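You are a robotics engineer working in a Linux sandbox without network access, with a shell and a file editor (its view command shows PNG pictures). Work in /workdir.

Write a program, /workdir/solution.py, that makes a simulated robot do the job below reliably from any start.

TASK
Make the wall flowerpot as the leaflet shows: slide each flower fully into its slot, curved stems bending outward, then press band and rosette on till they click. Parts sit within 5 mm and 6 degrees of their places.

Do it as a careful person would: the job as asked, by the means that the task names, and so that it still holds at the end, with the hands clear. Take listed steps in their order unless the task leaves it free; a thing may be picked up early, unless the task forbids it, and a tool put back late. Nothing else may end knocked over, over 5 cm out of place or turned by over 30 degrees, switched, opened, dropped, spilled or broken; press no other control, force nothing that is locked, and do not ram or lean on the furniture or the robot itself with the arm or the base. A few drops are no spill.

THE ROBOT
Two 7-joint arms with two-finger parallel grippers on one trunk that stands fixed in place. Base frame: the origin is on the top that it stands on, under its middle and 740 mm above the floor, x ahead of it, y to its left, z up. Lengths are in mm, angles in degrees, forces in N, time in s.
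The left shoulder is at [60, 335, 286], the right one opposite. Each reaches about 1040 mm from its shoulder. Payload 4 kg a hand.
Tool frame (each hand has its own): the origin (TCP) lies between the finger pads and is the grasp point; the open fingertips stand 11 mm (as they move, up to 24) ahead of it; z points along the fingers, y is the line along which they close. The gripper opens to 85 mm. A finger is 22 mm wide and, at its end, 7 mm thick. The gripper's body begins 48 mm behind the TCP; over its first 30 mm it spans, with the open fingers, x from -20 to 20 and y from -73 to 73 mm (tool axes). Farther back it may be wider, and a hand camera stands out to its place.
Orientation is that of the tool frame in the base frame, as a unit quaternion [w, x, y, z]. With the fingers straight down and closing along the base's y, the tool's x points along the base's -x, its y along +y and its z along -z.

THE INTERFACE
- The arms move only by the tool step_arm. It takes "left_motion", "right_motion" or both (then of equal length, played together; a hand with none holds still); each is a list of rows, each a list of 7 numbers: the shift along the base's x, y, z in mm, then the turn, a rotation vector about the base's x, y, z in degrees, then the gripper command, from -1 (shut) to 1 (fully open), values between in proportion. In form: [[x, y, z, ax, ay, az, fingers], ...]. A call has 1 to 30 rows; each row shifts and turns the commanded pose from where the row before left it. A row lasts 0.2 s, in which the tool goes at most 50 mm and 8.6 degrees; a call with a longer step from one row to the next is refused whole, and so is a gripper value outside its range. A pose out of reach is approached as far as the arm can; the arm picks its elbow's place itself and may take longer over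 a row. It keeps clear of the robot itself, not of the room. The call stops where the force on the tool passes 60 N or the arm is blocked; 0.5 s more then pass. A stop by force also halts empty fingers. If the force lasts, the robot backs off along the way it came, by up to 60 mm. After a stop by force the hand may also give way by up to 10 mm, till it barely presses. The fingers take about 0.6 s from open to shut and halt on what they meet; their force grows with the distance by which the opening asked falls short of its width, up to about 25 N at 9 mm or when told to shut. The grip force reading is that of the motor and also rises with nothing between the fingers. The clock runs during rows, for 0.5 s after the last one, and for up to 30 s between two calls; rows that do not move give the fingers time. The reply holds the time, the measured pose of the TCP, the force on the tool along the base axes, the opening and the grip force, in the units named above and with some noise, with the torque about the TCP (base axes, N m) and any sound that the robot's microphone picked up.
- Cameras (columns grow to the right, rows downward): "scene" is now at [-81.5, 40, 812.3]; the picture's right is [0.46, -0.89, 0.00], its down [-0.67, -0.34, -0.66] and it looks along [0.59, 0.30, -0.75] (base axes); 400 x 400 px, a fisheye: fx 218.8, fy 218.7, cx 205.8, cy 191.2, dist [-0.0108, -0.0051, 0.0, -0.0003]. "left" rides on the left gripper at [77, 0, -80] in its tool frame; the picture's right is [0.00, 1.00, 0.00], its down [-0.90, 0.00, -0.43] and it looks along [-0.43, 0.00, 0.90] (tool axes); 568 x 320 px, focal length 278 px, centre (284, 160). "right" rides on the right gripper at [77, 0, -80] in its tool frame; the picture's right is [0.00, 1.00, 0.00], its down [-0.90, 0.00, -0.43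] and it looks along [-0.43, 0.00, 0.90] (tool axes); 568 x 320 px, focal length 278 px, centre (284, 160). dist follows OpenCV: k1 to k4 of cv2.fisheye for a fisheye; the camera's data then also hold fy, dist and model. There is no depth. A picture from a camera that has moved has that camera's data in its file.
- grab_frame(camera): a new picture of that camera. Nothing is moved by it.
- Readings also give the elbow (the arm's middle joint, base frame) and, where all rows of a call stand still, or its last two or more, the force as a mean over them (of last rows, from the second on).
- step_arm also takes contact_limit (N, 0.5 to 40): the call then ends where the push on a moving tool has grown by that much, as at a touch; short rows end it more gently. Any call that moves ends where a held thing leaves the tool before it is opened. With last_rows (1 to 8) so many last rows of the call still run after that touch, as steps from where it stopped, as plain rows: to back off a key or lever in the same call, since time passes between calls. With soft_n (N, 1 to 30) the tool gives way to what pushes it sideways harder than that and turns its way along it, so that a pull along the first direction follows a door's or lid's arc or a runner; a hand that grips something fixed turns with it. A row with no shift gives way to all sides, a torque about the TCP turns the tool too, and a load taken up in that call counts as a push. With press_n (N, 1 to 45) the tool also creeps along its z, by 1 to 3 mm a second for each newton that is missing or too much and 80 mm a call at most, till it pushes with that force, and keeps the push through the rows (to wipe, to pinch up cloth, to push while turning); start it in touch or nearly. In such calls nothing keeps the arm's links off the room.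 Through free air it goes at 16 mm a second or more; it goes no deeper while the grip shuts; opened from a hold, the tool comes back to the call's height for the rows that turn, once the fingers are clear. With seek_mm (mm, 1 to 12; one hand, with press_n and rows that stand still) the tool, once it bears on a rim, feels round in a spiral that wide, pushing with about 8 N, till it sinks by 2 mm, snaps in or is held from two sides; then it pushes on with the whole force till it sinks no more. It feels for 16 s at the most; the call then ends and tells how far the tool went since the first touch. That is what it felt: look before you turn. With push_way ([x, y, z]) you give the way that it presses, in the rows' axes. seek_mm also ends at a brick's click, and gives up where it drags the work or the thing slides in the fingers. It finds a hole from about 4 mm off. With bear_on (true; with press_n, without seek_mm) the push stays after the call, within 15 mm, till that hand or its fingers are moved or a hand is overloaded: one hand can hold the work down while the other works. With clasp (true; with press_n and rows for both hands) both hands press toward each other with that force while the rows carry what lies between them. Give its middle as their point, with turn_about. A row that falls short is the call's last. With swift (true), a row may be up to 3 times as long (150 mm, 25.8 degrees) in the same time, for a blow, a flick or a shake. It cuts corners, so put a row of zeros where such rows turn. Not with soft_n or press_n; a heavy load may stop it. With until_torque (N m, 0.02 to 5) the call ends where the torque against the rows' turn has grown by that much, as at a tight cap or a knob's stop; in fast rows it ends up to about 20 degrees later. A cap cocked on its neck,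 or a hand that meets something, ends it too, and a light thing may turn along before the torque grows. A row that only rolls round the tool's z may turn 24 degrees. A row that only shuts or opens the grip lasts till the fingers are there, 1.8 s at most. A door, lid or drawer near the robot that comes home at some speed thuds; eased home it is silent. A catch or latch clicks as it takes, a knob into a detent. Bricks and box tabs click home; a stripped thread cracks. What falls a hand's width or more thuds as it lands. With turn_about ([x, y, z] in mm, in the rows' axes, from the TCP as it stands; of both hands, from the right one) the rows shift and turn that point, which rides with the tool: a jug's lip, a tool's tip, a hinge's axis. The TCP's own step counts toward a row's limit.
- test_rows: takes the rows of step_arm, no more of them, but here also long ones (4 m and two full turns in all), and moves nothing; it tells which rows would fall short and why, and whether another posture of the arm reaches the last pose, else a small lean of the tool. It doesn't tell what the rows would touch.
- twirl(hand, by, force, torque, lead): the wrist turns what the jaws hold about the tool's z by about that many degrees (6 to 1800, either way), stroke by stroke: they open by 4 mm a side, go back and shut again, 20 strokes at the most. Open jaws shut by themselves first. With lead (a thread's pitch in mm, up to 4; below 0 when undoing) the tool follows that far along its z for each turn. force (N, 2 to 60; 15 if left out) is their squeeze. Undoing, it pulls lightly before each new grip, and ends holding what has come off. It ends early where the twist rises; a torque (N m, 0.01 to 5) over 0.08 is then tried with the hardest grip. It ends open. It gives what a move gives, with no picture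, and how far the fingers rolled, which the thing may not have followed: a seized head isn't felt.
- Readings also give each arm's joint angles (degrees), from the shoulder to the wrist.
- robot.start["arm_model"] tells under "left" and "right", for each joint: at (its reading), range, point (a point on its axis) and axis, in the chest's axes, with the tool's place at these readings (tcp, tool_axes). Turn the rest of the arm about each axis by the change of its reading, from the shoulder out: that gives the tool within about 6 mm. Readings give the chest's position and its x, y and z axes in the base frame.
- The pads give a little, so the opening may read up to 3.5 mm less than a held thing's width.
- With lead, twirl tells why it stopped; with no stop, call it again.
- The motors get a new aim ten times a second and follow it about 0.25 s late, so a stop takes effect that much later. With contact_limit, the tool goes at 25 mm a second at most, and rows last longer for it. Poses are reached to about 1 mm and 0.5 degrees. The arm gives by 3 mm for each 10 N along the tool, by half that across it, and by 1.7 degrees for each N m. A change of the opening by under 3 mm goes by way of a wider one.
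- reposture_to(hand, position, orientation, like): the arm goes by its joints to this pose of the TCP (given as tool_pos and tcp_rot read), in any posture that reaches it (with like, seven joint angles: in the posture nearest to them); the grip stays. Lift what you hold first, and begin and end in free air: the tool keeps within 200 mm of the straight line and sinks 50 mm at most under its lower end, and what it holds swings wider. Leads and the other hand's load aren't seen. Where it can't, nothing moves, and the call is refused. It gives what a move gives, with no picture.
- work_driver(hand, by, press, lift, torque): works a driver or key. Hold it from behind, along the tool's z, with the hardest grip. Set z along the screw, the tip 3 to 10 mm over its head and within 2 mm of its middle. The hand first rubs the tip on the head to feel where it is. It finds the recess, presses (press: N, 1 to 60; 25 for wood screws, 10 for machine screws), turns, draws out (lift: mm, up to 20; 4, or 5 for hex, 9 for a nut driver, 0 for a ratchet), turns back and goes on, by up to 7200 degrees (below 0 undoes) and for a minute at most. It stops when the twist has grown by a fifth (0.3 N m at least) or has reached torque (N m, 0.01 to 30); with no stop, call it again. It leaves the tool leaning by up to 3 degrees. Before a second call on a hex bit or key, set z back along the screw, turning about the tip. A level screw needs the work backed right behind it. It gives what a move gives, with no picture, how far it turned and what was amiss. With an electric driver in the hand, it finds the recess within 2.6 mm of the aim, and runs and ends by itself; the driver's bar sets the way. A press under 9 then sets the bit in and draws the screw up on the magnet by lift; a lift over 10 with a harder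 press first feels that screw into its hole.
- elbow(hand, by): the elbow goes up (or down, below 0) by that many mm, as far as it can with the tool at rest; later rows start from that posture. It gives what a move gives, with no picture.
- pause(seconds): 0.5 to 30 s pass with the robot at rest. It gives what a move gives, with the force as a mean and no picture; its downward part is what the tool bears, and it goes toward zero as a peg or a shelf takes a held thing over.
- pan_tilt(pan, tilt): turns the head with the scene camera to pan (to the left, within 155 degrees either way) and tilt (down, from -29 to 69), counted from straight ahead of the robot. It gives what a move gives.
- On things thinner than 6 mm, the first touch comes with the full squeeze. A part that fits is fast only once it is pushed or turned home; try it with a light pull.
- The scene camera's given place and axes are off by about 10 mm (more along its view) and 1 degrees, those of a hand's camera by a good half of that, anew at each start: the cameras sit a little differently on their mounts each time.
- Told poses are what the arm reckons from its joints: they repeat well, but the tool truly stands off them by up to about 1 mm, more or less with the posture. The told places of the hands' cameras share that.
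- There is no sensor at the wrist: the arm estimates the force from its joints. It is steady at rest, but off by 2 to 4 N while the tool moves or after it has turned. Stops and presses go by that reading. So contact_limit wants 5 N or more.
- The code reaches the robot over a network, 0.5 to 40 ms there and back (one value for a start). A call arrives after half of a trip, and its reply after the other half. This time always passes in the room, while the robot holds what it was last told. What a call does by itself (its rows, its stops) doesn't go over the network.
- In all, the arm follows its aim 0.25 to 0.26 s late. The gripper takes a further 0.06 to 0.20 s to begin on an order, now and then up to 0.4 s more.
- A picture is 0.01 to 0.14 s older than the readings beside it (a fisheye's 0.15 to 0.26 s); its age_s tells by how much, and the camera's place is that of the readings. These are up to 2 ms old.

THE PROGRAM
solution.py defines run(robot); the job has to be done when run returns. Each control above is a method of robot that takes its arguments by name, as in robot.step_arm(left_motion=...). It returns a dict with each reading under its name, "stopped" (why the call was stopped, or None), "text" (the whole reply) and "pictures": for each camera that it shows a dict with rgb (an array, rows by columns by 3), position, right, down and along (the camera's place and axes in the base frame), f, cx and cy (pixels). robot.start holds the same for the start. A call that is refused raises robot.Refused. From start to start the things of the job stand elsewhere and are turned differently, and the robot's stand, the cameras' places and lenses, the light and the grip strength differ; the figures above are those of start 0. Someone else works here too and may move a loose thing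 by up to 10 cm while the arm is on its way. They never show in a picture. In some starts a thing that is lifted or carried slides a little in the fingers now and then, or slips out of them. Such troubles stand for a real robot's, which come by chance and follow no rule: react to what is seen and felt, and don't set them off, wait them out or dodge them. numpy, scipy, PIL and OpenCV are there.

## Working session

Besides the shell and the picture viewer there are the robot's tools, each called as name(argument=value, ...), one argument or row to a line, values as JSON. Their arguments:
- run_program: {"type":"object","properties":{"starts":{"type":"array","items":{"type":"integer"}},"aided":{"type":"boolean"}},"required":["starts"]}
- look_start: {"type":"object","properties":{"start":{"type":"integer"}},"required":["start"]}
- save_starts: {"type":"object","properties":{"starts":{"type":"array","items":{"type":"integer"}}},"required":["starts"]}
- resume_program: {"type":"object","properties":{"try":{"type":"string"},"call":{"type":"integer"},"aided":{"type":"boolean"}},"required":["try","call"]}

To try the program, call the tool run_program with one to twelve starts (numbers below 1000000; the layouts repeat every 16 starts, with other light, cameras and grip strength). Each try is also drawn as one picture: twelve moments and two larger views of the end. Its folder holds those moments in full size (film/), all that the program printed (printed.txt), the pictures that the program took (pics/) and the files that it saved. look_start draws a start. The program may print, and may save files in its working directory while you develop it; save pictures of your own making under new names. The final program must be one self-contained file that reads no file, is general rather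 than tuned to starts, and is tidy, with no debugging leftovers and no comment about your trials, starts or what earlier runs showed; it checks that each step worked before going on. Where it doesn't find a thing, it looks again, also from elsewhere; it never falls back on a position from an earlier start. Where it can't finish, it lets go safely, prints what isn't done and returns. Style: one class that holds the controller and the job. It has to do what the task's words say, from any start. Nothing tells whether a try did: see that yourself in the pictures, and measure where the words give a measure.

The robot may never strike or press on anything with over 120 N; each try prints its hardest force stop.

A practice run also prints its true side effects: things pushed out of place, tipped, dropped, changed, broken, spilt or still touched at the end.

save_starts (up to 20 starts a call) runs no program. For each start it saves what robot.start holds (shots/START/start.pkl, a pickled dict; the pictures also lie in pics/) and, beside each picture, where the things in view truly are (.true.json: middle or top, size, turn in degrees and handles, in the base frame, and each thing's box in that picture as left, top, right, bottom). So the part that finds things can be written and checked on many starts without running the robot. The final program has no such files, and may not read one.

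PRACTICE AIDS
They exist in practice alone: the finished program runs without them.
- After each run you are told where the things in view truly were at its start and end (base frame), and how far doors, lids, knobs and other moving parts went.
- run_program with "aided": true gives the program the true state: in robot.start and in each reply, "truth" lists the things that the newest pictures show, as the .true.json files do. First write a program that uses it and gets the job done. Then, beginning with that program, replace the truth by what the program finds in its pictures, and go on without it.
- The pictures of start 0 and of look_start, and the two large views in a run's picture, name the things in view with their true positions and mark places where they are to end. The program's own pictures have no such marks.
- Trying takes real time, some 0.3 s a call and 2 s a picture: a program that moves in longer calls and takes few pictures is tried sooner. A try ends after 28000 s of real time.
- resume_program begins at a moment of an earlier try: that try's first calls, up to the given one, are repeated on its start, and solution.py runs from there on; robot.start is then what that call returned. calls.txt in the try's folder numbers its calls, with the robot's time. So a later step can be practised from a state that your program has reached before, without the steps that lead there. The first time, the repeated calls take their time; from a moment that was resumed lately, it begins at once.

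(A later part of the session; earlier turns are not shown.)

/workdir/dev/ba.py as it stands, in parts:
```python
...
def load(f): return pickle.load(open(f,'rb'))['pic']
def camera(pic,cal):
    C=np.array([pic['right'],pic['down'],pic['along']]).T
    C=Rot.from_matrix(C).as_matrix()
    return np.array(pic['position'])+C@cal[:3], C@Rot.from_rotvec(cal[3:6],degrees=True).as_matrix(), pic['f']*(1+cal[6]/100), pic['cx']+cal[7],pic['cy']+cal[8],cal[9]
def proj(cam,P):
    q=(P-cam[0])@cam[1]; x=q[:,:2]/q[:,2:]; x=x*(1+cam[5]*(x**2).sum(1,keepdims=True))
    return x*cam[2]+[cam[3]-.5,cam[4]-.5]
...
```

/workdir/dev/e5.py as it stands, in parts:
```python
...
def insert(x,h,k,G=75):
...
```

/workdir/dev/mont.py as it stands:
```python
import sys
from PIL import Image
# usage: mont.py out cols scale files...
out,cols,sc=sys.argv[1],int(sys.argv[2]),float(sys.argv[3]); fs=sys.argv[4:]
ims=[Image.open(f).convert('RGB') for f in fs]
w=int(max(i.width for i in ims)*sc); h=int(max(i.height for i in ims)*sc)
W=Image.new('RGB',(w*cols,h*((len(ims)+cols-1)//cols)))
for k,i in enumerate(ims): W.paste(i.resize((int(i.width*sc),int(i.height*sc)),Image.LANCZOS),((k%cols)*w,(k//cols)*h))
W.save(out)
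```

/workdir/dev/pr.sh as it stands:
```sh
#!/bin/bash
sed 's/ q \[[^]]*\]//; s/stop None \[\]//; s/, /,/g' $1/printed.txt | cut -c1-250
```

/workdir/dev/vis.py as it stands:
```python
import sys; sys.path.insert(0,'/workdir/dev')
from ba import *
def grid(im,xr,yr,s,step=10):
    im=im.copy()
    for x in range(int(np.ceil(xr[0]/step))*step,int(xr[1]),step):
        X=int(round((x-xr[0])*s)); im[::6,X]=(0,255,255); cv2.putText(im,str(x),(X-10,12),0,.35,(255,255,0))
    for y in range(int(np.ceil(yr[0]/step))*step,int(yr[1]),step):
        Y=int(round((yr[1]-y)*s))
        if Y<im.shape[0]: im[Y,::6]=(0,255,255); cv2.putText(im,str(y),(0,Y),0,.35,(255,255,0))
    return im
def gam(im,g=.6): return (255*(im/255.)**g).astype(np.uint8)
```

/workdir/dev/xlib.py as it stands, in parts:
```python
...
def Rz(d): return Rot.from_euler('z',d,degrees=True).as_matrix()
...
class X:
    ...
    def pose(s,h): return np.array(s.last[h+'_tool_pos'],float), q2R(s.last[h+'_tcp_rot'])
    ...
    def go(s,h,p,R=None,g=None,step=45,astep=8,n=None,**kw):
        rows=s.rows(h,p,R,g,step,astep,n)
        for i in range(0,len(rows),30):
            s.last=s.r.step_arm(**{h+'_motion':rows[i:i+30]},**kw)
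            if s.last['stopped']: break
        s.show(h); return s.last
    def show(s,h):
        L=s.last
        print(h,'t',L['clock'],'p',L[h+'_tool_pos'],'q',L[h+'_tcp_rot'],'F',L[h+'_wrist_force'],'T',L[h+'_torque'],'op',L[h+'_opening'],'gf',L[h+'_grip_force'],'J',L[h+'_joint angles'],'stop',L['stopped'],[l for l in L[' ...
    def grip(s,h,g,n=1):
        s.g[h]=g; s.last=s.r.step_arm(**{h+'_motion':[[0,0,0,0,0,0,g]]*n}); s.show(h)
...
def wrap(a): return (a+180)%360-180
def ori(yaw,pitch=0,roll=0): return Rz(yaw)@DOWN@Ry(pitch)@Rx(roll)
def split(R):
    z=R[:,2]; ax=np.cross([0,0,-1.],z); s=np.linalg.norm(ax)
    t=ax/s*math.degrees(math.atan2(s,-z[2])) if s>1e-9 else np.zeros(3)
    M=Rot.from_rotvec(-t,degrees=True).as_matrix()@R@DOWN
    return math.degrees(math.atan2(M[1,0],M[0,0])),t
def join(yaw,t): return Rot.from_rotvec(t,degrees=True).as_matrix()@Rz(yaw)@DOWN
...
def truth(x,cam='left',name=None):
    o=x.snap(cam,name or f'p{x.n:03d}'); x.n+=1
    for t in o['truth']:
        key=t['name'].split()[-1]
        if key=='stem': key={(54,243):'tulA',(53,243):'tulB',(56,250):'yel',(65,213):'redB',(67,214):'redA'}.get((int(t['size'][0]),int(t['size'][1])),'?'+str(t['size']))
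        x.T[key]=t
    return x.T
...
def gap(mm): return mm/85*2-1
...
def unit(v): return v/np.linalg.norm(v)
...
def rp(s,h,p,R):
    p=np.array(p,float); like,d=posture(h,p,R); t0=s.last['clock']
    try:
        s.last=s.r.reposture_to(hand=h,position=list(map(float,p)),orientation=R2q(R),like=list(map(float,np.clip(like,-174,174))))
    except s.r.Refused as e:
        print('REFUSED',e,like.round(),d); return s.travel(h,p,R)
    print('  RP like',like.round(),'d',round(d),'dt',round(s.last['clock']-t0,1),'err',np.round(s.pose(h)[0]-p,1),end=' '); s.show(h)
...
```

View /workdir/start0/pics/000_scene.png

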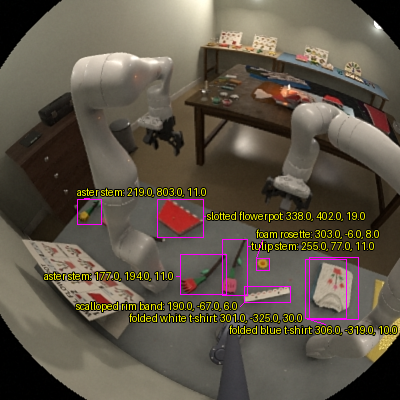

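```bash
cd /workdir; ls runs/003_start6 runs/004_start2 runs/005_start2 runs/009_start2 shots/0 shots/0/pics; dev/pr.sh runs/009_start2; cat shots/0/pics/*scene*.true.json | head -80
```

```text
runs/003_start6:
calls.txt
film
film.png
leaf0.pkl
leaf0.png
leaf1.pkl
leaf1.png
leaf2.pkl
leaf2.png
leaf3.pkl
leaf3.png
leaf4.pkl
leaf4.png
leaf5.pkl
leaf5.png
leaf6.pkl
leaf6.png
leaf7.pkl
leaf7.png
leaf8.pkl
leaf8.png
pics
printed.txt
sc.pkl
sc.png
solution.py

runs/004_start2:
band1.pkl
band1.png
band2.pkl
band2.png
calls.txt
film
film.png
mouth0.pkl
mouth0.png
mouth1.pkl
mouth1.png
mouth2.pkl
mouth2.png
pics
printed.txt
ros0.pkl
ros0.png
solution.py
st0.pkl
st0.png
st1.pkl
st1.png
st2.pkl
st2.png
st3.pkl
st3.png
st4.pkl
st4.png
st5.pkl
st5.png
top0.pkl
top0.png
top1.pkl
top1.png
top2.pkl
top2.png

runs/005_start2:
c00.pkl
c00.png
c01.pkl
c01.png
c02.pkl
c02.png
c03.pkl
c03.png
c04.pkl
c04.png
c05.pkl
c05.png
c06.pkl
c06.png
c07.pkl
c07.png
c08.pkl
c08.png
c09.pkl
c09.png
c10.pkl
c10.png
c11.pkl
c11.png
c12.pkl
c12.png
c13.pkl
c13.png
calls.txt
film
film.png
pics
printed.txt
s00.pkl
s00.png
s01.pkl
s01.png
s02.pkl
s02.png
s03.pkl
s03.png
s04.pkl
s04.png
s05.pkl
s05.png
s06.pkl
s06.png
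s07.pkl
s07.png
s08.pkl
s08.png
s09.pkl
s09.png
s10.pkl
s10.png
s11.pkl
s11.png
s12.pkl
s12.png
s13.pkl
s13.png
s14.pkl
s14.png
s15.pkl
s15.png
s16.pkl
s16.png
s17.pkl
s17.png
solution.py

runs/009_start2:
calls.txt
film
film.png
p000.pkl
p000.png
p001.pkl
p001.png
p002.pkl
p002.png
p003.pkl
p003.png
p004.pkl
p004.png
p005.pkl
p005.png
p006.pkl
p006.png
p007.pkl
p007.png
p008.pkl
p008.png
p009.pkl
p009.png
p010.pkl
p010.png
p011.pkl
p011.png
p012.pkl
p012.png
p013.pkl
p013.png
p014.pkl
p014.png
p015.pkl
p015.png
p016.pkl
p016.png
pics
printed.txt
solution.py

shots/0:
pics
start.pkl

shots/0/pics:
000_left.json
000_left.png
000_left.true.json
000_right.json
000_right.png
000_right.true.json
000_scene.json
000_scene.png
000_scene.true.json
   REL tulA [-26.4   7.8   0. ] 10.0 [53.0,76.0] 0 pot [347.0,164.0,19.0] 81.0 0
  RP like [ 17.  47.  -9.  84.   0.  74. -16.] d 552 dt 4.0 err [-0.1 -0.2 -0.4] left t 50.0 p [435.8,149.7,89.6] F [-0.7,-4.2,3.6] T [0.93,-0.15,-0.45] op 85.2 gf 0.0 J [16.8,47.0,-8.4,84.0,0.0,73.5,-14.6] 
left t 50.9 p [425.8,152.1,19.9] F [-0.6,0.1,4.2] T [0.31,-0.12,-0.18] op 85.2 gf 0.0 J [17.2,52.9,-7.8,87.7,0.3,64.1,-14.5] 
left t 51.6 p [419.1,151.9,20.3] F [-0.6,-2.5,3.2] T [0.84,-0.11,-0.45] op 85.2 gf 0.0 J [17.1,52.2,-8.0,89.5,0.2,62.7,-14.3] 
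   REL tulA [-26.4   7.8   0. ] 10.0 [53.0,76.0] 0 pot [347.0,164.0,19.0] 81.0 0
right t 52.6 p [202.3,135.8,81.3] F [1.0,0.7,-0.7] T [-0.61,-0.02,0.17] op 12.0 gf 34.2 J [73.6,38.9,1.1,96.2,-1.0,44.9,-70.9] 
right t 53.5 p [201.6,134.9,29.1] F [-1.0,1.5,-0.6] T [-0.93,-0.15,0.22] op 12.0 gf 33.9 J [73.4,44.2,1.0,98.0,-1.3,37.7,-70.5] 
DEP 12
right t 55.0 p [220.8,135.7,28.7] F [-1.5,-2.8,2.2] T [0.45,0.05,-0.02] op 12.0 gf 33.7 J [71.2,44.9,0.8,96.5,-1.2,38.7,-68.6] 
left t 55.0 p [419.3,152.0,20.3] F [-1.2,-2.2,3.4] T [0.73,-0.16,-0.51] op 85.2 gf 0.0 J [17.1,52.2,-8.0,89.5,0.2,62.8,-14.3] 
   REL tulA [-33.4  45.2   0. ] 10.0 [0.0,22.0] 0 pot [347.0,164.0,19.0] 81.0 0
DEP 20
right t 56.0 p [228.7,135.9,29.0] F [-0.3,0.9,-1.1] T [-0.22,-0.07,0.0] op 12.0 gf 33.3 J [70.3,45.1,0.8,96.0,-1.1,39.0,-67.8] 
left t 56.0 p [419.3,152.0,20.4] F [-1.3,-1.8,3.5] T [0.67,-0.19,-0.49] op 85.2 gf 0.2 J [17.1,52.2,-8.0,89.5,0.2,62.8,-14.3] 
   REL tulA [-30.5  38.    0. ] 9.0 [0.0,22.0] 0 pot [347.0,163.0,19.0] 82.0 0
DEP 26
right t 56.7 p [235.2,136.5,29.1] F [2.0,0.1,0.8] T [0.0,0.01,0.12] op 12.0 gf 33.8 J [69.7,45.3,0.7,95.4,-1.0,39.3,-67.2] 
left t 56.7 p [419.3,152.0,20.4] F [-1.0,-1.8,3.4] T [0.65,-0.14,-0.49] op 85.2 gf 0.1 J [17.1,52.2,-8.0,89.5,0.2,62.8,-14.3] 
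   REL tulA [-29.5  31.1   0. ] 9.0 [0.0,22.0] 0 pot [346.0,163.0,19.0] 82.0 0
DEP 32
right t 57.5 p [240.5,136.1,28.9] F [-1.5,0.7,-0.8] T [-0.23,0.02,0.09] op 12.0 gf 33.7 J [69.1,45.5,0.7,95.0,-0.9,39.6,-66.6] 
left t 57.5 p [419.4,151.9,20.4] F [-0.4,-2.1,3.1] T [0.66,-0.09,-0.45] op 85.2 gf 0.1 J [17.1,52.2,-8.0,89.4,0.2,62.8,-14.4] 
   REL tulA [-27.8  26.3   0. ] 9.0 [0.0,22.0] 0 pot [346.0,162.0,19.0] 82.0 0
DEP 40
right t 58.5 p [247.1,137.0,29.1] F [-3.7,1.2,1.7] T [0.17,-0.15,0.2] op 12.0 gf 33.3 J [68.1,45.7,0.4,94.3,-0.9,40.0,-65.6] 
left t 58.5 p [420.8,151.6,20.9] F [1.3,-3.5,5.5] T [0.61,-0.54,-0.23] op 85.2 gf 0.2 J [17.1,52.1,-8.0,89.4,0.1,62.7,-14.5] 
   REL tulA [-25.6  22.6   0. ] 11.0 [0.0,22.0] 0 pot [349.0,163.0,19.0] 81.0 0
DEP 48
right t 59.4 p [252.5,137.7,29.2] F [-6.8,1.1,-0.5] T [-0.08,0.28,0.19] op 12.0 gf 33.8 J [67.4,46.0,0.2,93.5,-0.9,40.6,-64.7] 
left t 59.4 p [423.0,152.0,21.0] F [3.9,-3.5,6.1] T [0.58,-0.72,-0.41] op 85.2 gf 0.2 J [17.0,52.1,-8.0,89.2,0.2,62.7,-14.3] 
   REL tulA [-25.2  19.6   0. ] 11.0 [0.0,23.0] 0 pot [352.0,163.0,19.0] 81.0 0
DEP 54
right t 60.2 p [257.1,137.8,29.2] F [-6.0,1.9,0.9] T [-0.03,0.19,0.34] op 12.0 gf 33.3 J [66.8,46.2,0.1,93.2,-0.8,40.8,-64.0] 
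left t 60.2 p [423.9,152.0,21.3] F [6.6,-3.3,5.6] T [0.6,-0.5,-0.36] op 85.2 gf 0.2 J [17.0,52.0,-8.0,89.1,0.3,62.7,-14.3] 
   REL tulA [-24.7  16.7   0. ] 11.0 [0.0,23.0] 0 pot [353.0,163.0,19.0] 81.0 0
DEP 58
right t 60.9 p [259.7,137.9,29.1] F [-10.2,0.6,1.8] T [0.05,0.06,0.31] op 12.0 gf 33.6 J [66.5,46.3,0.1,92.8,-0.7,41.1,-63.8] 
left t 60.9 p [425.5,152.2,21.4] F [9.8,-3.0,3.6] T [0.45,-0.3,-0.41] op 85.2 gf 0.1 J [17.0,52.0,-7.9,89.0,0.3,62.6,-14.2] 
   REL tulA [-24.4  14.7   0. ] 11.0 [0.0,23.0] 0 pot [354.0,163.0,19.0] 81.0 0
DEP 61
right t 61.7 p [262.9,138.1,29.2] F [-11.3,0.2,1.6] T [0.07,-0.13,0.5] op 12.0 gf 33.4 J [66.2,46.4,0.0,92.5,-0.7,41.3,-63.3] 
left t 61.7 p [425.4,152.1,21.5] F [9.1,-3.0,3.6] T [0.5,-0.32,-0.5] op 85.6 gf 0.3 J [17.0,52.0,-8.0,89.0,0.4,62.6,-14.2] 
   REL tulA [-22.9  12.3   0. ] 12.0 [0.0,23.0] 0 pot [354.0,164.0,20.0] 81.0 1
DEP 64
right t 62.4 p [266.0,138.3,29.4] F [-11.4,1.7,1.5] T [-0.08,-0.35,0.44] op 12.4 gf 33.9 J [65.8,46.6,0.0,92.2,-0.7,41.5,-62.9] 
left t 62.4 p [425.5,152.1,21.5] F [9.2,-2.7,3.8] T [0.46,-0.32,-0.57] op 85.6 gf 0.1 J [17.0,52.0,-8.0,89.0,0.4,62.7,-14.1] 
   REL tulA [-22.6   9.    0. ] 13.0 [0.0,23.0] 0 pot [354.0,164.0,20.0] 80.0 1
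DEP 66
right t 63.2 p [267.9,138.5,29.3] F [-9.2,0.8,1.5] T [0.04,0.04,0.68] op 12.4 gf 33.4 J [65.6,46.6,0.0,92.0,-0.6,41.6,-62.7] 
left t 63.2 p [425.5,152.0,21.5] F [8.5,-2.9,3.1] T [0.48,-0.38,-0.58] op 85.6 gf 0.2 J [17.1,52.0,-8.0,89.0,0.4,62.7,-14.1] 
   REL tulA [-22.2   7.    0. ] 13.0 [0.0,23.0] 0 pot [354.0,164.0,20.0] 80.0 1
right t 64.6 p [273.6,137.0,28.8] F [-1.3,1.1,-0.1] T [-0.14,0.49,0.06] op 20.0 gf 0.0 J [65.4,46.7,0.5,92.0,-0.9,41.4,-63.6] 
left t 64.6 p [420.9,152.5,21.2] F [2.7,-1.4,5.4] T [0.53,-0.32,-0.16] op 85.2 gf 0.2 J [17.0,52.1,-8.0,89.4,0.1,62.7,-14.4] 
right t 65.7 p [275.6,136.2,98.8] F [3.7,0.3,-0.9] T [0.0,0.55,0.09] op 20.0 gf 0.0 J [65.5,39.9,0.8,89.6,-0.7,50.4,-63.6] 
   REL tulA [-16.9   2.7   0. ] 18.0 [0.0,22.0] 0 pot [344.0,165.0,19.0] 81.0 0
{"time_s": 0.0, "things": [{"name": "slotted flowerpot", "centre": [338.0, 402.0, 19.0], "size": [204.0, 115.0, 38.0], "yaw": -101.0, "tilt": 0, "foot_top_z": [0.0, 38.0], "box": [157, 199, 203, 237]}, {"name": "tulip stem", "centre": [255.0, 77.0, 11.0], "size": [54.0, 243.0, 22.0], "yaw": 91.0, "tilt": 0, "foot_top_z": [0.0, 22.0], "box": [222, 239, 247, 295]}, {"name": "aster stem", "centre": [219.0, 803.0, 11.0], "size": [56.0, 250.0, 22.0], "yaw": 84.0, "tilt": 0, "foot_top_z": [0.0, 22.0], "box": [77, 199, 101, 224]}, {"name": "tulip stem", "centre": [265.0, 688.0, 11.0], "size": [53.0, 243.0, 22.0], "yaw": 93.0, "tilt": 0, "foot_top_z": [0.0, 22.0]}, {"name": "aster stem", "centre": [177.0, 194.0, 11.0], "size": [67.0, 214.0, 22.0], "yaw": 78.0, "tilt": 0, "foot_top_z": [0.0, 22.0], "box": [180, 254, 226, 294]}, {"name": "scalloped rim band", "centre": [190.0, -67.0, 6.0], "size": [176.0, 26.0, 12.0], "yaw": 123.0, "tilt": 0, "foot_top_z": [0.0, 12.0], "box": [244, 286, 290, 302]}, {"name":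 "foam rosette", "centre": [303.0, -6.0, 8.0], "size": [41.0, 39.0, 16.0], "yaw": 7.0, "tilt": 0, "foot_top_z": [0.0, 16.0], "box": [256, 258, 269, 270]}, {"name": "folded white t-shirt", "centre": [301.0, -325.0, 30.0], "size": [180.0, 199.0, 20.0], "yaw": 91.0, "tilt": 0, "foot_top_z": [18.0, 43.0], "box": [309, 257, 358, 319]}, {"name": "folded blue t-shirt", "centre": [306.0, -319.0, 10.0], "size": [180.0, 199.0, 20.0], "yaw": 89.0, "tilt": 0, "foot_top_z": [-2.0, 22.0], "box": [305, 259, 346, 318]}]}
```

```bash
cd /workdir; python3 dev/mont.py /tmp/m.png 3 1 runs/003_start6/leaf[0-8].png
```

```text
(no output)
```

View /tmp/m.png

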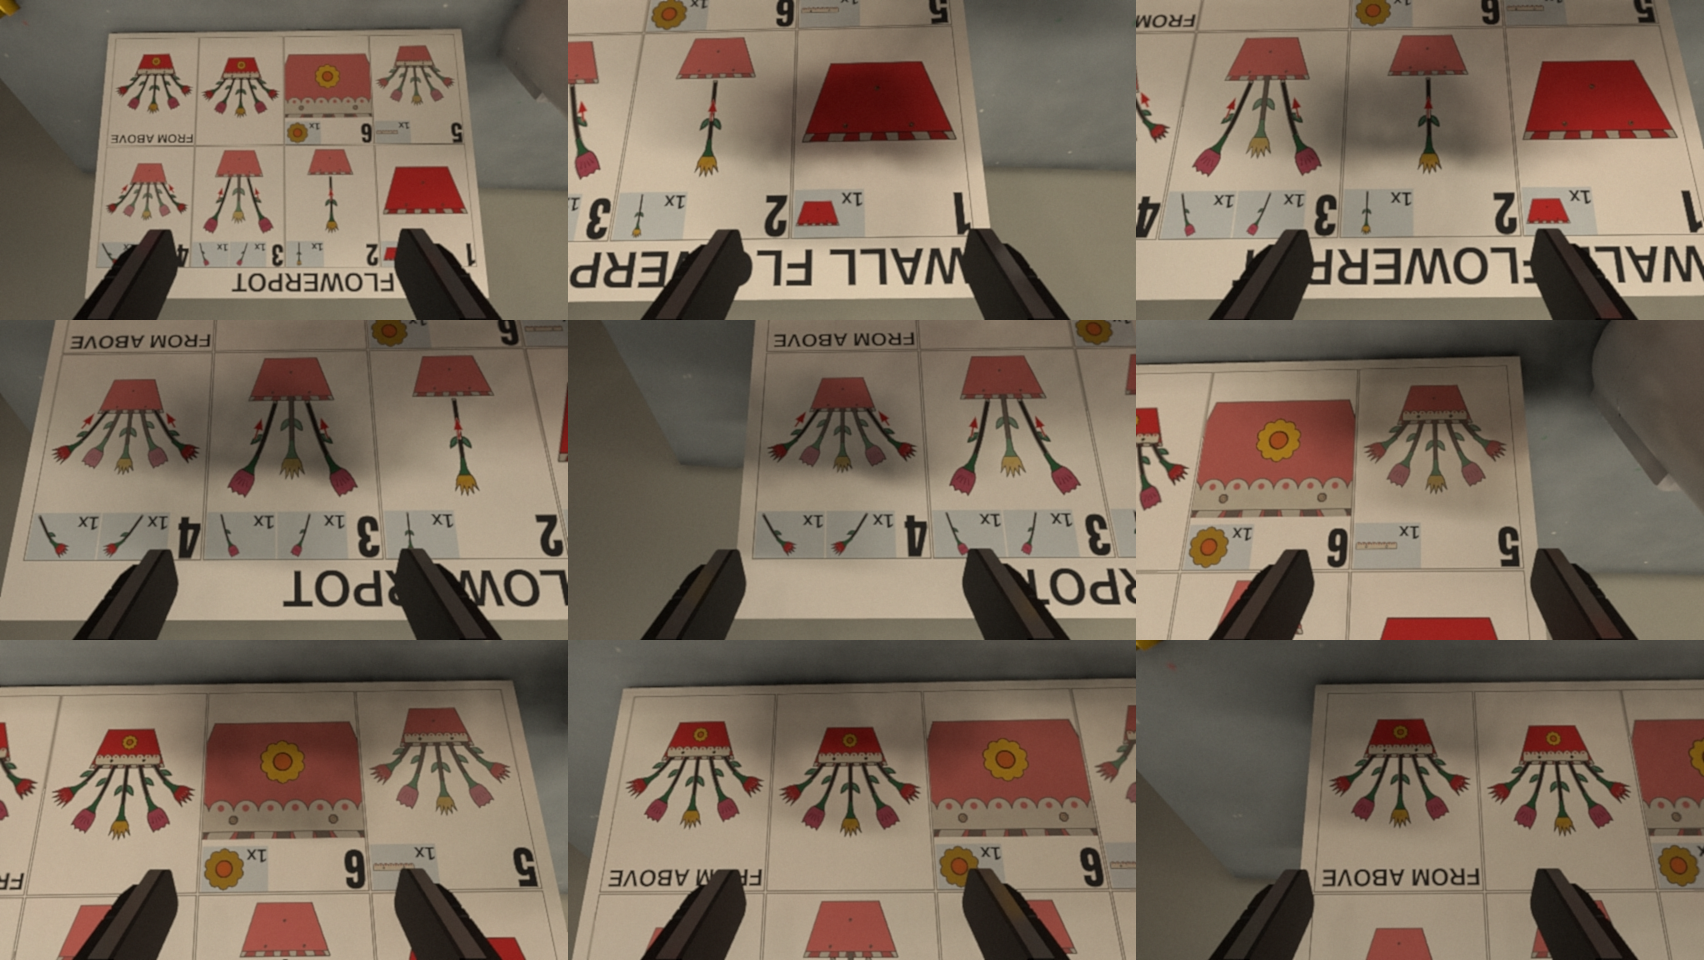

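```bash
cd /workdir; cat > /tmp/lf.py <<'E'
import sys; sys.path.insert(0,'/workdir/dev')
from vis import *
P=[load(f'runs/003_start6/leaf{k}.pkl') for k in range(9)]
d=pickle.load(open('runs/003_start6/leaf0.pkl','rb')); print(d['truth'])
sift=cv2.SIFT_create(); F=[sift.detectAndCompute(cv2.resize(cv2.cvtColor(p['rgb'],cv2.COLOR_RGB2GRAY),None,fx=2,fy=2,interpolation=cv2.INTER_CUBIC),None) for p in P]
M=[]
for i in range(9):
  for j in range(i+1,9):
    m=[a for a,b in cv2.BFMatcher().knnMatch(F[i][1],F[j][1],k=2) if a.distance<.7*b.distance]
    a=np.array([F[i][0][x.queryIdx].pt for x in m])/2-.25; b=np.array([F[j][0][x.trainIdx].pt for x in m])/2-.25
    k=np.linalg.norm(a-b,axis=1)>8
    if k.sum()<15: continue
    a,b=a[k],b[k]
    H,inl=cv2.findHomography(a,b,cv2.RANSAC,1.)
    inl=inl.ravel()>0
    if inl.sum()>25: M.append((i,j,a[inl],b[inl]))
print([(m[0],m[1],len(m[2])) for m in M])
def bp(cam,uv,n,d):
    x=(uv-[cam[3]-.5,cam[4]-.5])/cam[2]; r=np.c_[x,np.ones(len(x))]@cam[1].T
    return cam[0]+r*((d-cam[0]@n)/(r@n))[:,None]
def nrm(v): return np.array([math.cos(v[0])*math.cos(v[1]),math.sin(v[0])*math.cos(v[1]),math.sin(v[1])])
def res(v):
    cal=np.r_[v[3:9],0,0,0,0]; n=nrm(v); r=[]
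    for i,j,a,b in M: r.append((proj(camera(P[j],cal),bp(camera(P[i],cal),a,n,v[2]))-b).ravel())
    return np.r_[np.concatenate(r),v[3:6]*.2,v[6:9]*2]
n0=-np.array(P[0]['along']); v=np.r_[math.atan2(n0[1],n0[0]),math.asin(n0[2]),(np.array(P[0]['position'])-n0*320)@n0,np.zeros(6)]
s=least_squares(res,v,loss='soft_l1',f_scale=.5); v=s.x; print(v,np.median(abs(s.fun)))
n=nrm(v); cal=np.r_[v[3:9],0,0,0,0]
ex=unit(np.cross([0,0,1],n)); ey=np.cross(n,ex)
o=bp(camera(P[0],cal),np.array([[284,160.]]),n,v[2])[0]
S=5
X,Y=np.meshgrid(np.arange(-220,220,1/S),np.arange(160,-160,-1/S))
W=o+X.reshape(-1,1)*ex+Y.reshape(-1,1)*ey
for k in range(9):
    uv=proj(camera(P[k],cal),W).astype(np.float32)
    im=cv2.remap(P[k]['rgb'],uv[:,0].reshape(X.shape),uv[:,1].reshape(X.shape),cv2.INTER_CUBIC)
    cv2.imwrite(f'/tmp/lf{k}.png',gam(im,.8)[:,:,::-1])
E
python3 /tmp/lf.py; python3 dev/mont.py /tmp/m.png 3 .25 /tmp/lf[0-8].png
```

```text
[{'name': 'slotted flowerpot', 'centre': [281.0, 504.0, 19.0], 'size': [204.0, 115.0, 38.0], 'yaw': -4.0, 'tilt': 0, 'foot_top_z': [0.0, 38.0]}, {'name': 'aster stem', 'centre': [273.0, 637.0, 11.0], 'size': [65.0, 213.0, 22.0], 'yaw': 98.0, 'tilt': 0, 'foot_top_z': [0.0, 22.0]}, {'name': 'tulip stem', 'centre': [158.0, 238.0, 11.0], 'size': [54.0, 243.0, 22.0], 'yaw': -90.0, 'tilt': 0, 'foot_top_z': [0.0, 22.0]}, {'name': 'aster stem', 'centre': [151.0, 947.0, 11.0], 'size': [56.0, 250.0, 22.0], 'yaw': 82.0, 'tilt': 0, 'foot_top_z': [0.0, 22.0]}, {'name': 'tulip stem', 'centre': [253.0, 834.0, 11.0], 'size': [53.0, 243.0, 22.0], 'yaw': 96.0, 'tilt': 0, 'foot_top_z': [0.0, 22.0]}, {'name': 'aster stem', 'centre': [262.0, 342.0, 11.0], 'size': [67.0, 214.0, 22.0], 'yaw': 85.0, 'tilt': 0, 'foot_top_z': [0.0, 22.0]}, {'name': 'scalloped rim band', 'centre': [240.0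, 52.0, 6.0], 'size': [176.0, 26.0, 12.0], 'yaw': -166.0, 'tilt': 0, 'foot_top_z': [0.0, 12.0]}, {'name': 'leaflet', 'centre': [-67.0, 628.0, 133.0], 'size': [420.0, 193.0, 265.0], 'yaw': 94.0, 'tilt': 0, 'foot_top_z': [0.0, 265.0]}, {'name': 'folded white t-shirt', 'centre': [251.0, -175.0, 30.0], 'size': [180.0, 199.0, 20.0], 'yaw': 91.0, 'tilt': 0, 'foot_top_z': [18.0, 43.0]}, {'name': 'folded blue t-shirt', 'centre': [256.0, -169.0, 10.0], 'size': [180.0, 199.0, 20.0], 'yaw': 89.0, 'tilt': 0, 'foot_top_z': [-2.0, 22.0]}]
[(0, 1, 61), (0, 2, 92), (0, 3, 88), (0, 4, 51), (0, 5, 40), (0, 6, 66), (0, 7, 56), (0, 8, 48), (1, 2, 142), (1, 3, 35), (2, 3, 119), (2, 4, 65), (3, 4, 175), (3, 7, 42), (3, 8, 43), (4, 7, 36), (4, 8, 54), (5, 6, 117), (5, 7, 40), (6, 7, 87), (6, 8, 42), (7, 8, 138)]
[ 0.08037892  0.52262943 77.32422578  5.81789932 -5.56181974  3.96777264  0.31451714 -0.16101135  0.41263827] 0.2367517184025587
```

View /tmp/m.png

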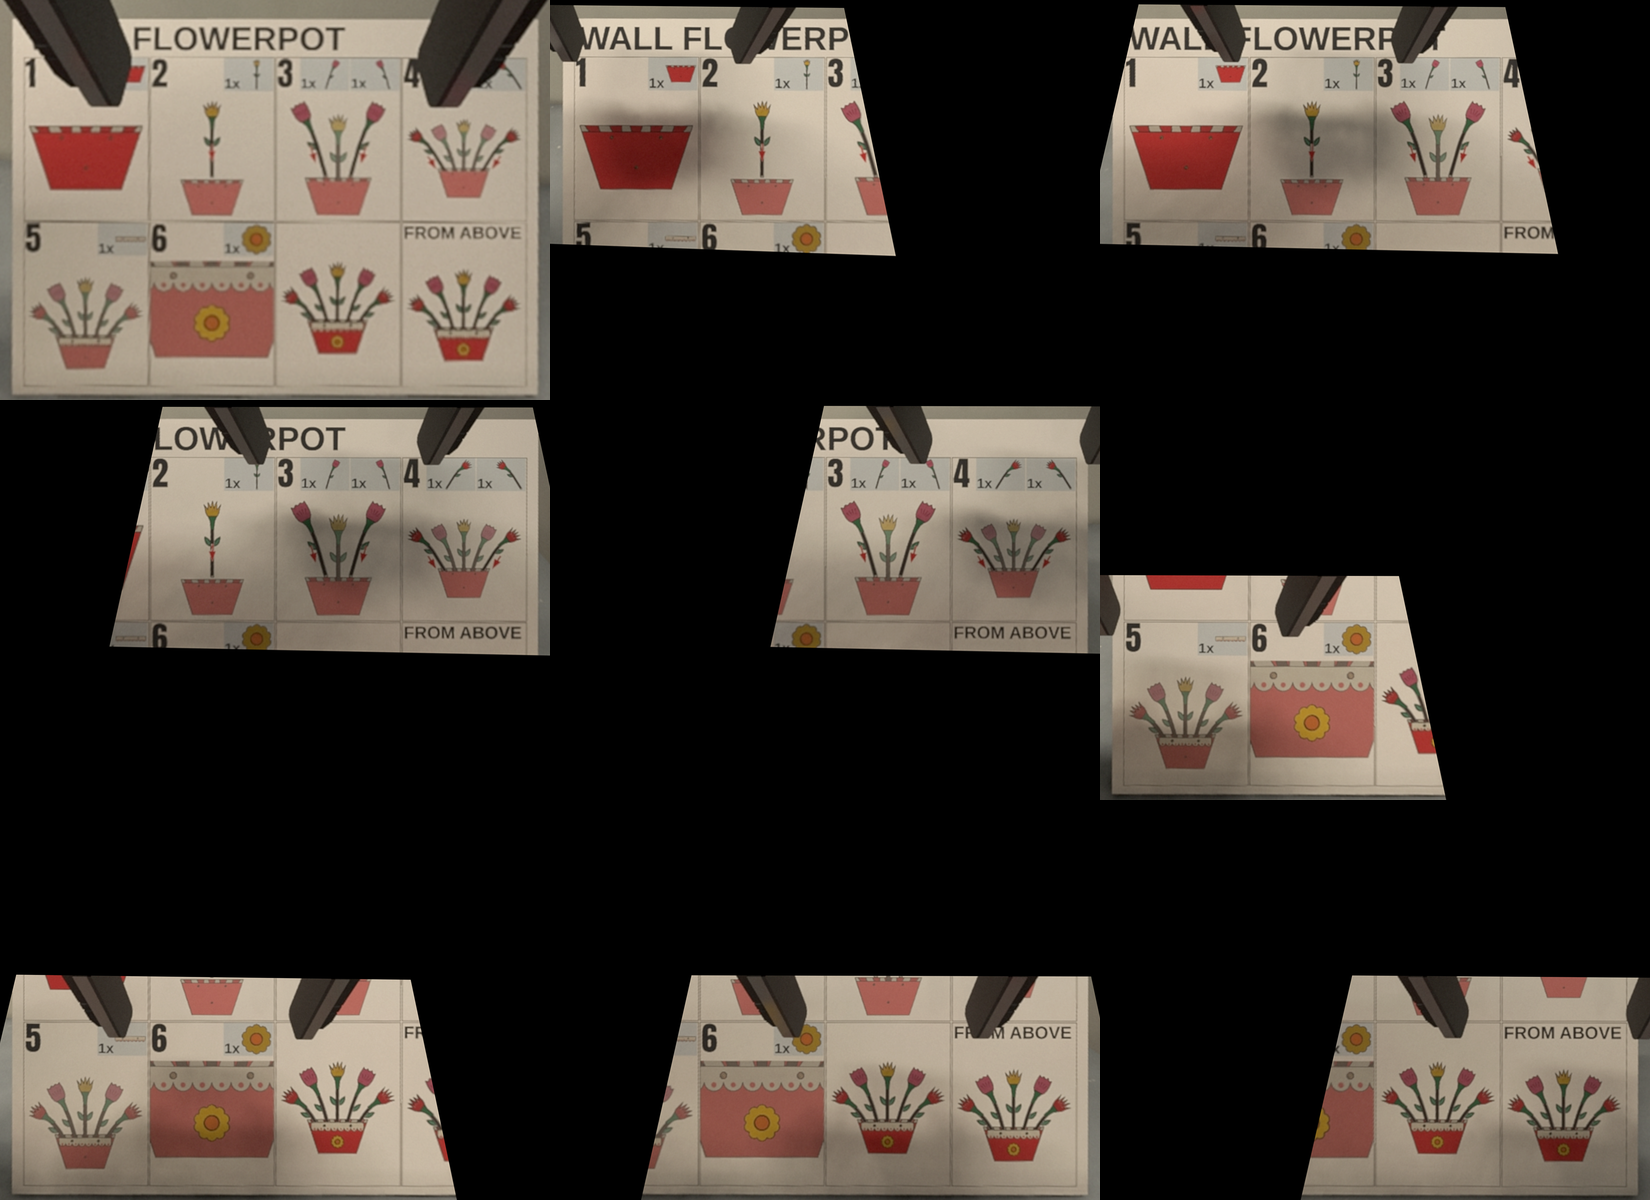

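```bash
cd /workdir; cat > /tmp/z.py <<'E'
import cv2,numpy as np
def crop(k,x0,y0,x1,y1,s=1.7): return cv2.resize(cv2.imread(f'/tmp/lf{k}.png')[y0:y1,x0:x1],None,fx=s,fy=s,interpolation=cv2.INTER_CUBIC)
a=crop(3,1100,380,1620,900); b=crop(4,1600,380,2120,900); c=crop(8,1600,1000,2120,1520); d=crop(2,600,380,1120,900)
cv2.imwrite('/tmp/m.png',np.vstack([np.hstack([d,a]),np.hstack([b,c])]))
E
python3 /tmp/z.py
```

```text
(no output)
```

View /tmp/m.png

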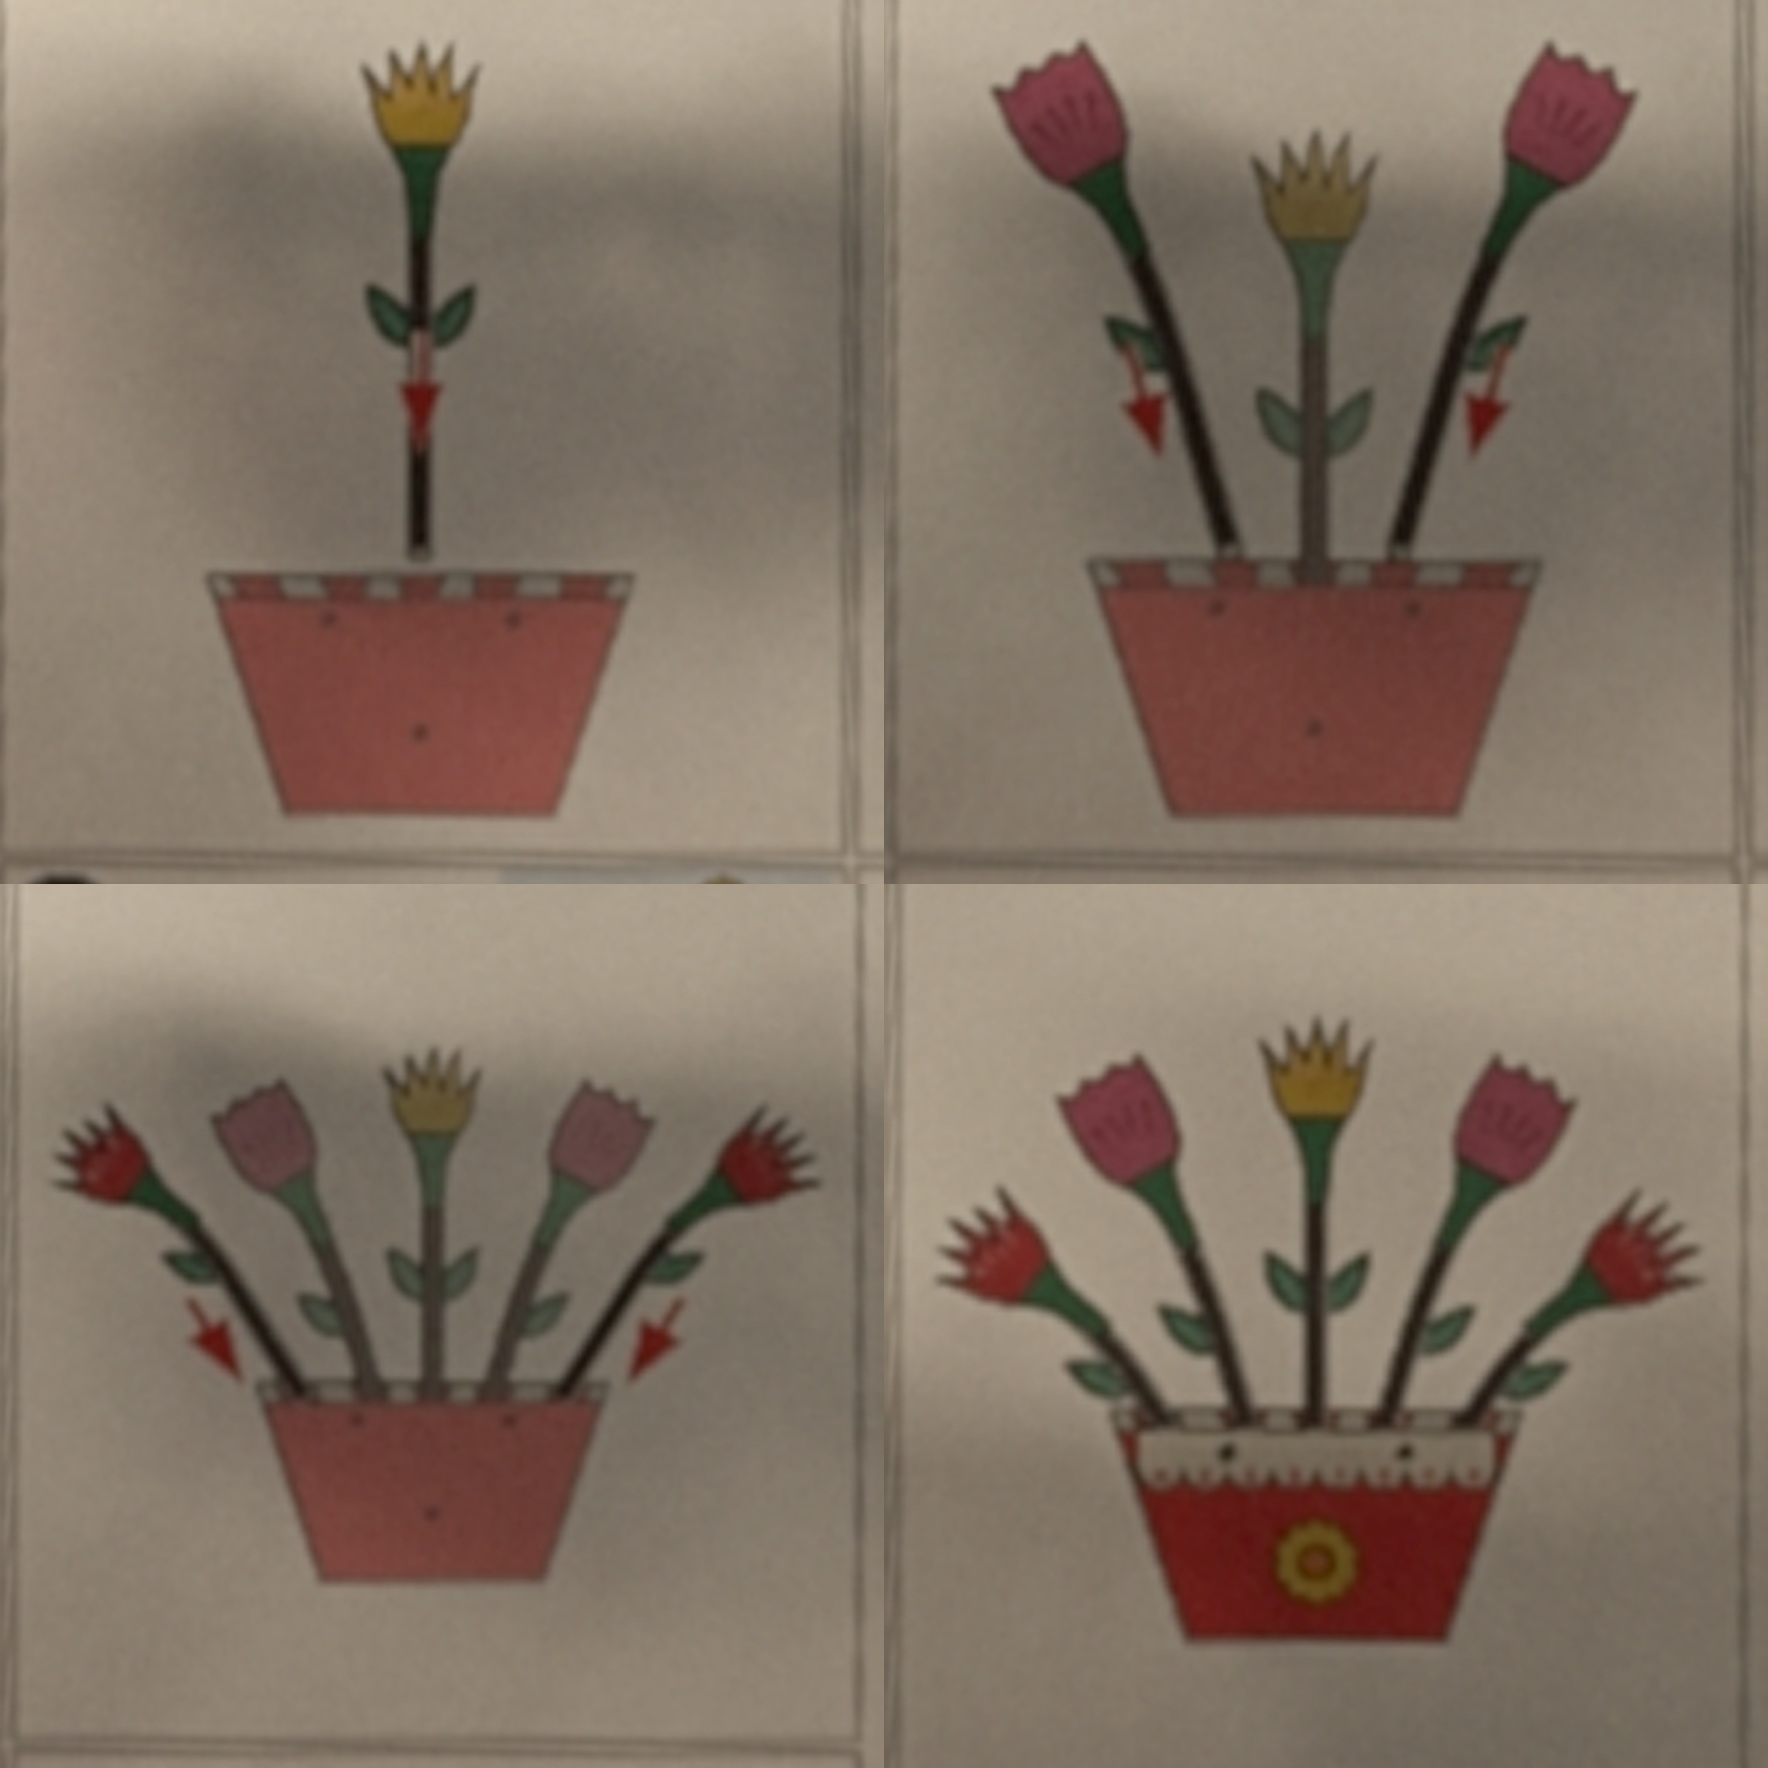

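```bash
cd /workdir; cat > dev/lay.py <<'E'
import json,glob,pickle,numpy as np
KEY={(54,243):'tulA',(53,243):'tulB',(56,250):'yel',(65,213):'redB',(67,214):'redA'}
def key(t):
    k=t['name'].split()[-1]
    if k=='stem': k=KEY.get((int(t['size'][0]),int(t['size'][1])),'?')
    if k=='t-shirt': k=t['name'].split()[1]
    return k
def layout(n):
    T={}
    for f in glob.glob(f'/workdir/shots/{n}/pics/*.true.json'):
        for t in json.load(open(f))['things']: T[key(t)]=t
    return T
if __name__=='__main__':
    for n in range(16):
        T=layout(n); print(n,' '.join(f"{k}:{int(T[k]['centre'][0])},{int(T[k]['centre'][1])},{int(T[k]['yaw'])}" for k in sorted(T)))
E
python3 dev/lay.py; cat runs/008_start2/calls.txt | head -40
```

```text
0 band:190,-67,123 blue:306,-319,89 flowerpot:338,402,-101 redA:177,194,78 rosette:303,-6,7 tulA:255,77,91 tulB:265,688,93 white:301,-325,91 yel:219,803,84
1 band:184,115,-52 blue:306,-119,89 flowerpot:204,542,-11 redA:250,381,72 redB:223,710,115 rosette:411,514,-143 tulA:303,250,86 tulB:253,888,88 white:301,-125,91 yel:306,999,85
2 band:287,-286,72 flowerpot:347,164,81 redA:246,-9,98 redB:322,332,85 rosette:195,150,-37 tulA:301,-102,89 tulB:278,445,85 yel:201,546,99
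3 band:230,37,-124 blue:256,-169,89 flowerpot:285,534,161 redA:264,316,92 redB:279,686,-86 rosette:66,608,-113 tulA:247,195,102 tulB:200,848,74 white:251,-175,91 yel:222,972,86
4 band:350,-220,-178 flowerpot:231,140,-92 redA:301,-71,90 redB:442,340,167 rosette:393,142,34 tulA:230,-152,90 tulB:223,449,66 yel:221,605,91
5 band:159,-45,146 blue:256,-269,89 flowerpot:267,480,-176 redA:137,223,88 redB:177,629,77 rosette:307,353,-146 tulA:162,111,93 tulB:239,751,101 white:251,-275,91 yel:155,872,88
6 band:240,52,-166 blue:256,-169,89 flowerpot:281,504,-4 leaflet:-67,628,94 redA:262,342,85 redB:273,637,98 rosette:98,553,134 tulA:158,238,-90 tulB:253,834,96 white:251,-175,91 yel:151,947,82
7 band:226,113,114 blue:306,-119,89 flowerpot:366,558,94 redA:278,387,95 redB:288,777,92 rosette:221,611,-129 tulA:260,294,86 tulB:245,876,91 white:301,-125,91 yel:263,987,96
8 band:150,20,-61 blue:306,-219,89 flowerpot:190,640,24 redA:359,384,63 redB:373,617,173 tulA:235,181,103 tulB:258,790,93 white:301,-225,91 yel:273,916,83
9 band:319,97,145 blue:306,-119,89 flowerpot:320,559,55 redA:265,347,-89 redB:262,737,90 tulA:276,256,88 tulB:218,864,89 white:301,-125,91 yel:193,989,84
10 band:248,-309,150 flowerpot:314,205,14 redA:278,-22,101 redB:256,350,91 rosette:104,209,-71 tulA:267,-159,97 tulB:273,451,97 yel:258,555,93
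11 band:278,-22,99 blue:256,-269,89 flowerpot:267,359,175 redA:250,234,93 redB:298,560,107 rosette:136,-15,-121 tulA:127,140,96 tulB:108,611,168 white:251,-275,91 yel:243,810,77
12 band:254,-155,-135 flowerpot:302,321,-92 redA:137,123,70 redB:146,515,99 rosette:155,287,-21 tulA:228,-5,88 tulB:260,638,85 yel:118,732,89
13 band:379,103,116 blue:306,-119,89 flowerpot:298,605,-10 redA:242,397,105 redB:273,753,78 rosette:387,384,112 tulA:284,252,95 tulB:239,886,77 white:301,-125,91 yel:323,1015,98
14 band:296,-9,151 blue:306,-219,89 flowerpot:233,456,-87 redA:290,302,90 redB:390,532,165 rosette:374,194,165 tulA:134,154,67 tulB:209,731,68 white:301,-225,91 yel:184,906,69
15 band:336,144,179 blue:306,-119,89 flowerpot:284,580,-113 redA:311,324,89 redB:280,776,92 rosette:376,422,25 tulA:232,237,92 tulB:254,861,88 white:301,-125,91 yel:269,979,69
1 6.6 s reposture_to
2 17.5 s reposture_to
3 17.5 s grab_frame
4 23.1 s reposture_to
5 24.2 s step_arm
6 25.1 s step_arm
7 26.8 s step_arm
8 26.8 s grab_frame
9 27.7 s step_arm
10 30.8 s reposture_to
11 31.7 s step_arm
12 32.6 s step_arm
13 33.9 s step_arm
14 33.9 s grab_frame
15 38.0 s reposture_to
16 38.0 s grab_frame
17 40.0 s reposture_to
18 41.1 s step_arm
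19 41.1 s grab_frame
20 42.1 s step_arm
21 43.2 s step_arm
22 44.1 s step_arm
23 46.0 s reposture_to
24 46.0 s grab_frame
25 47.0 s step_arm
26 47.9 s step_arm
27 49.4 s step_arm
28 49.4 s grab_frame
29 50.5 s step_arm
30 50.6 s grab_frame
31 51.7 s step_arm
32 51.7 s grab_frame
33 52.6 s step_arm
34 52.7 s grab_frame
35 53.6 s step_arm
36 53.6 s grab_frame
37 54.5 s step_arm
38 54.5 s grab_frame
39 55.7 s step_arm
40 56.8 s step_arm
```

```bash
cd /workdir; cat > dev/e7.py <<'E'
TIP={'yel':(0,-125),'redB':(26.5,-106.5),'redA':(-27.5,-107),'tulA':(21,-121.5),'tulB':(-20.5,-121.5)}
SLOT={'yel':(0,0),'tulA':(-36.4,16),'tulB':(36.4,-16),'redB':(-79.3,32),'redA':(79.3,-32)}
def pt(t,u,v,z): return np.array([*t['centre'][:2],0])+Rz(t['yaw'])@[u,v,z]
def rel(T,k):
    P=T['flowerpot']; t=T[k]
    q=Rz(-P['yaw'])@((pt(t,*TIP[k],0) if k in TIP else pt(t,0,0,0))-pt(P,0,0,0))
    print('   REL',k,q.round(1),wrap(t['yaw']-P['yaw']),t['foot_top_z'],t['tilt'],'pot',P['centre'],P['yaw'],P['tilt'])
def push(x,h,k,d,deps,last,g=-1):
    for dep in deps:
        n=max(1,int((dep-last)/4)); x.last=x.r.step_arm(**{h+'_motion':[[*map(float,-d*(dep-last)/n),0,0,0,g]]*n},contact_limit=25); last=dep
        print('DEP',dep,end=' '); x.show(h); x.truth(h); rel(x.T,k)
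        if x.last['stopped']: break
def run(robot):
    x=X(robot); T=x.T; h='right'; k='tulA'; G=75; x.g['right']=-1
    x.truth(h); rel(T,k); P=T['flowerpot']
    u,a=SLOT[k]
    d=Rz(P['yaw']+a)@[0,1,0]; R=ori(P['yaw']+a+90); m=pt(P,u,57.5,28.7+1.2)
    x.go(h,m+d*(G+8)+[0,0,50],R)
    x.go(h,m+d*(G+8),R)
    push(x,h,k,d,(15,30,45,54,58,62),-8)
    x.grip(h,gap(20)); x.go(h,x.pose(h)[0]+[0,0,70]); x.truth(h); rel(T,k)
    x.rp(h,[300,-400,250],ori(180))
    h='left'; k='redB'
    x.rp(h,[400,332,160],ori(180)); x.truth(h); t=T[k]; ya=t['yaw']
    x.rp(h,pt(t,TIP[k][0],TIP[k][1]+G,90),ori(ya+90)); x.grip(h,gap(30)); x.truth(h); t=T[k]; ya=t['yaw']
    g=pt(t,TIP[k][0],TIP[k][1]+G,28)
    x.go(h,g,ori(ya+90)); x.grip(h,-1); z0=x.pose(h)[0][2]
    x.go(h,g+[0,0,55],ori(ya+90))
    u,a=SLOT[k]; P=T['flowerpot']; d=Rz(P['yaw']+a)@[0,1,0]; R=ori(P['yaw']+a+90)
    x.rp(h,pt(P,u,57.5,83)+d*(G-50),R); x.truth(h); rel(T,k)
    P=T['flowerpot']; d=Rz(P['yaw']+a)@[0,1,0]; R=ori(P['yaw']+a+90); m=pt(P,u,57.5,z0+1.2)
    x.go(h,m+d*(G+10)+[0,0,50],R)
    x.go(h,m+d*(G+10),R)
    push(x,h,k,d,(15,30,45,52),-10)
    x.grip(h,gap(30)); x.go(h,x.pose(h)[0]+[0,0,60]); x.truth(h); rel(T,k)
    t=T[k]; g=pt(t,TIP[k][0]-14,TIP[k][1]+140,90)
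    x.go(h,g,R); x.truth(h)
E
cat dev/xlib.py dev/e7.py > solution.py
```

```text
(no output)
```

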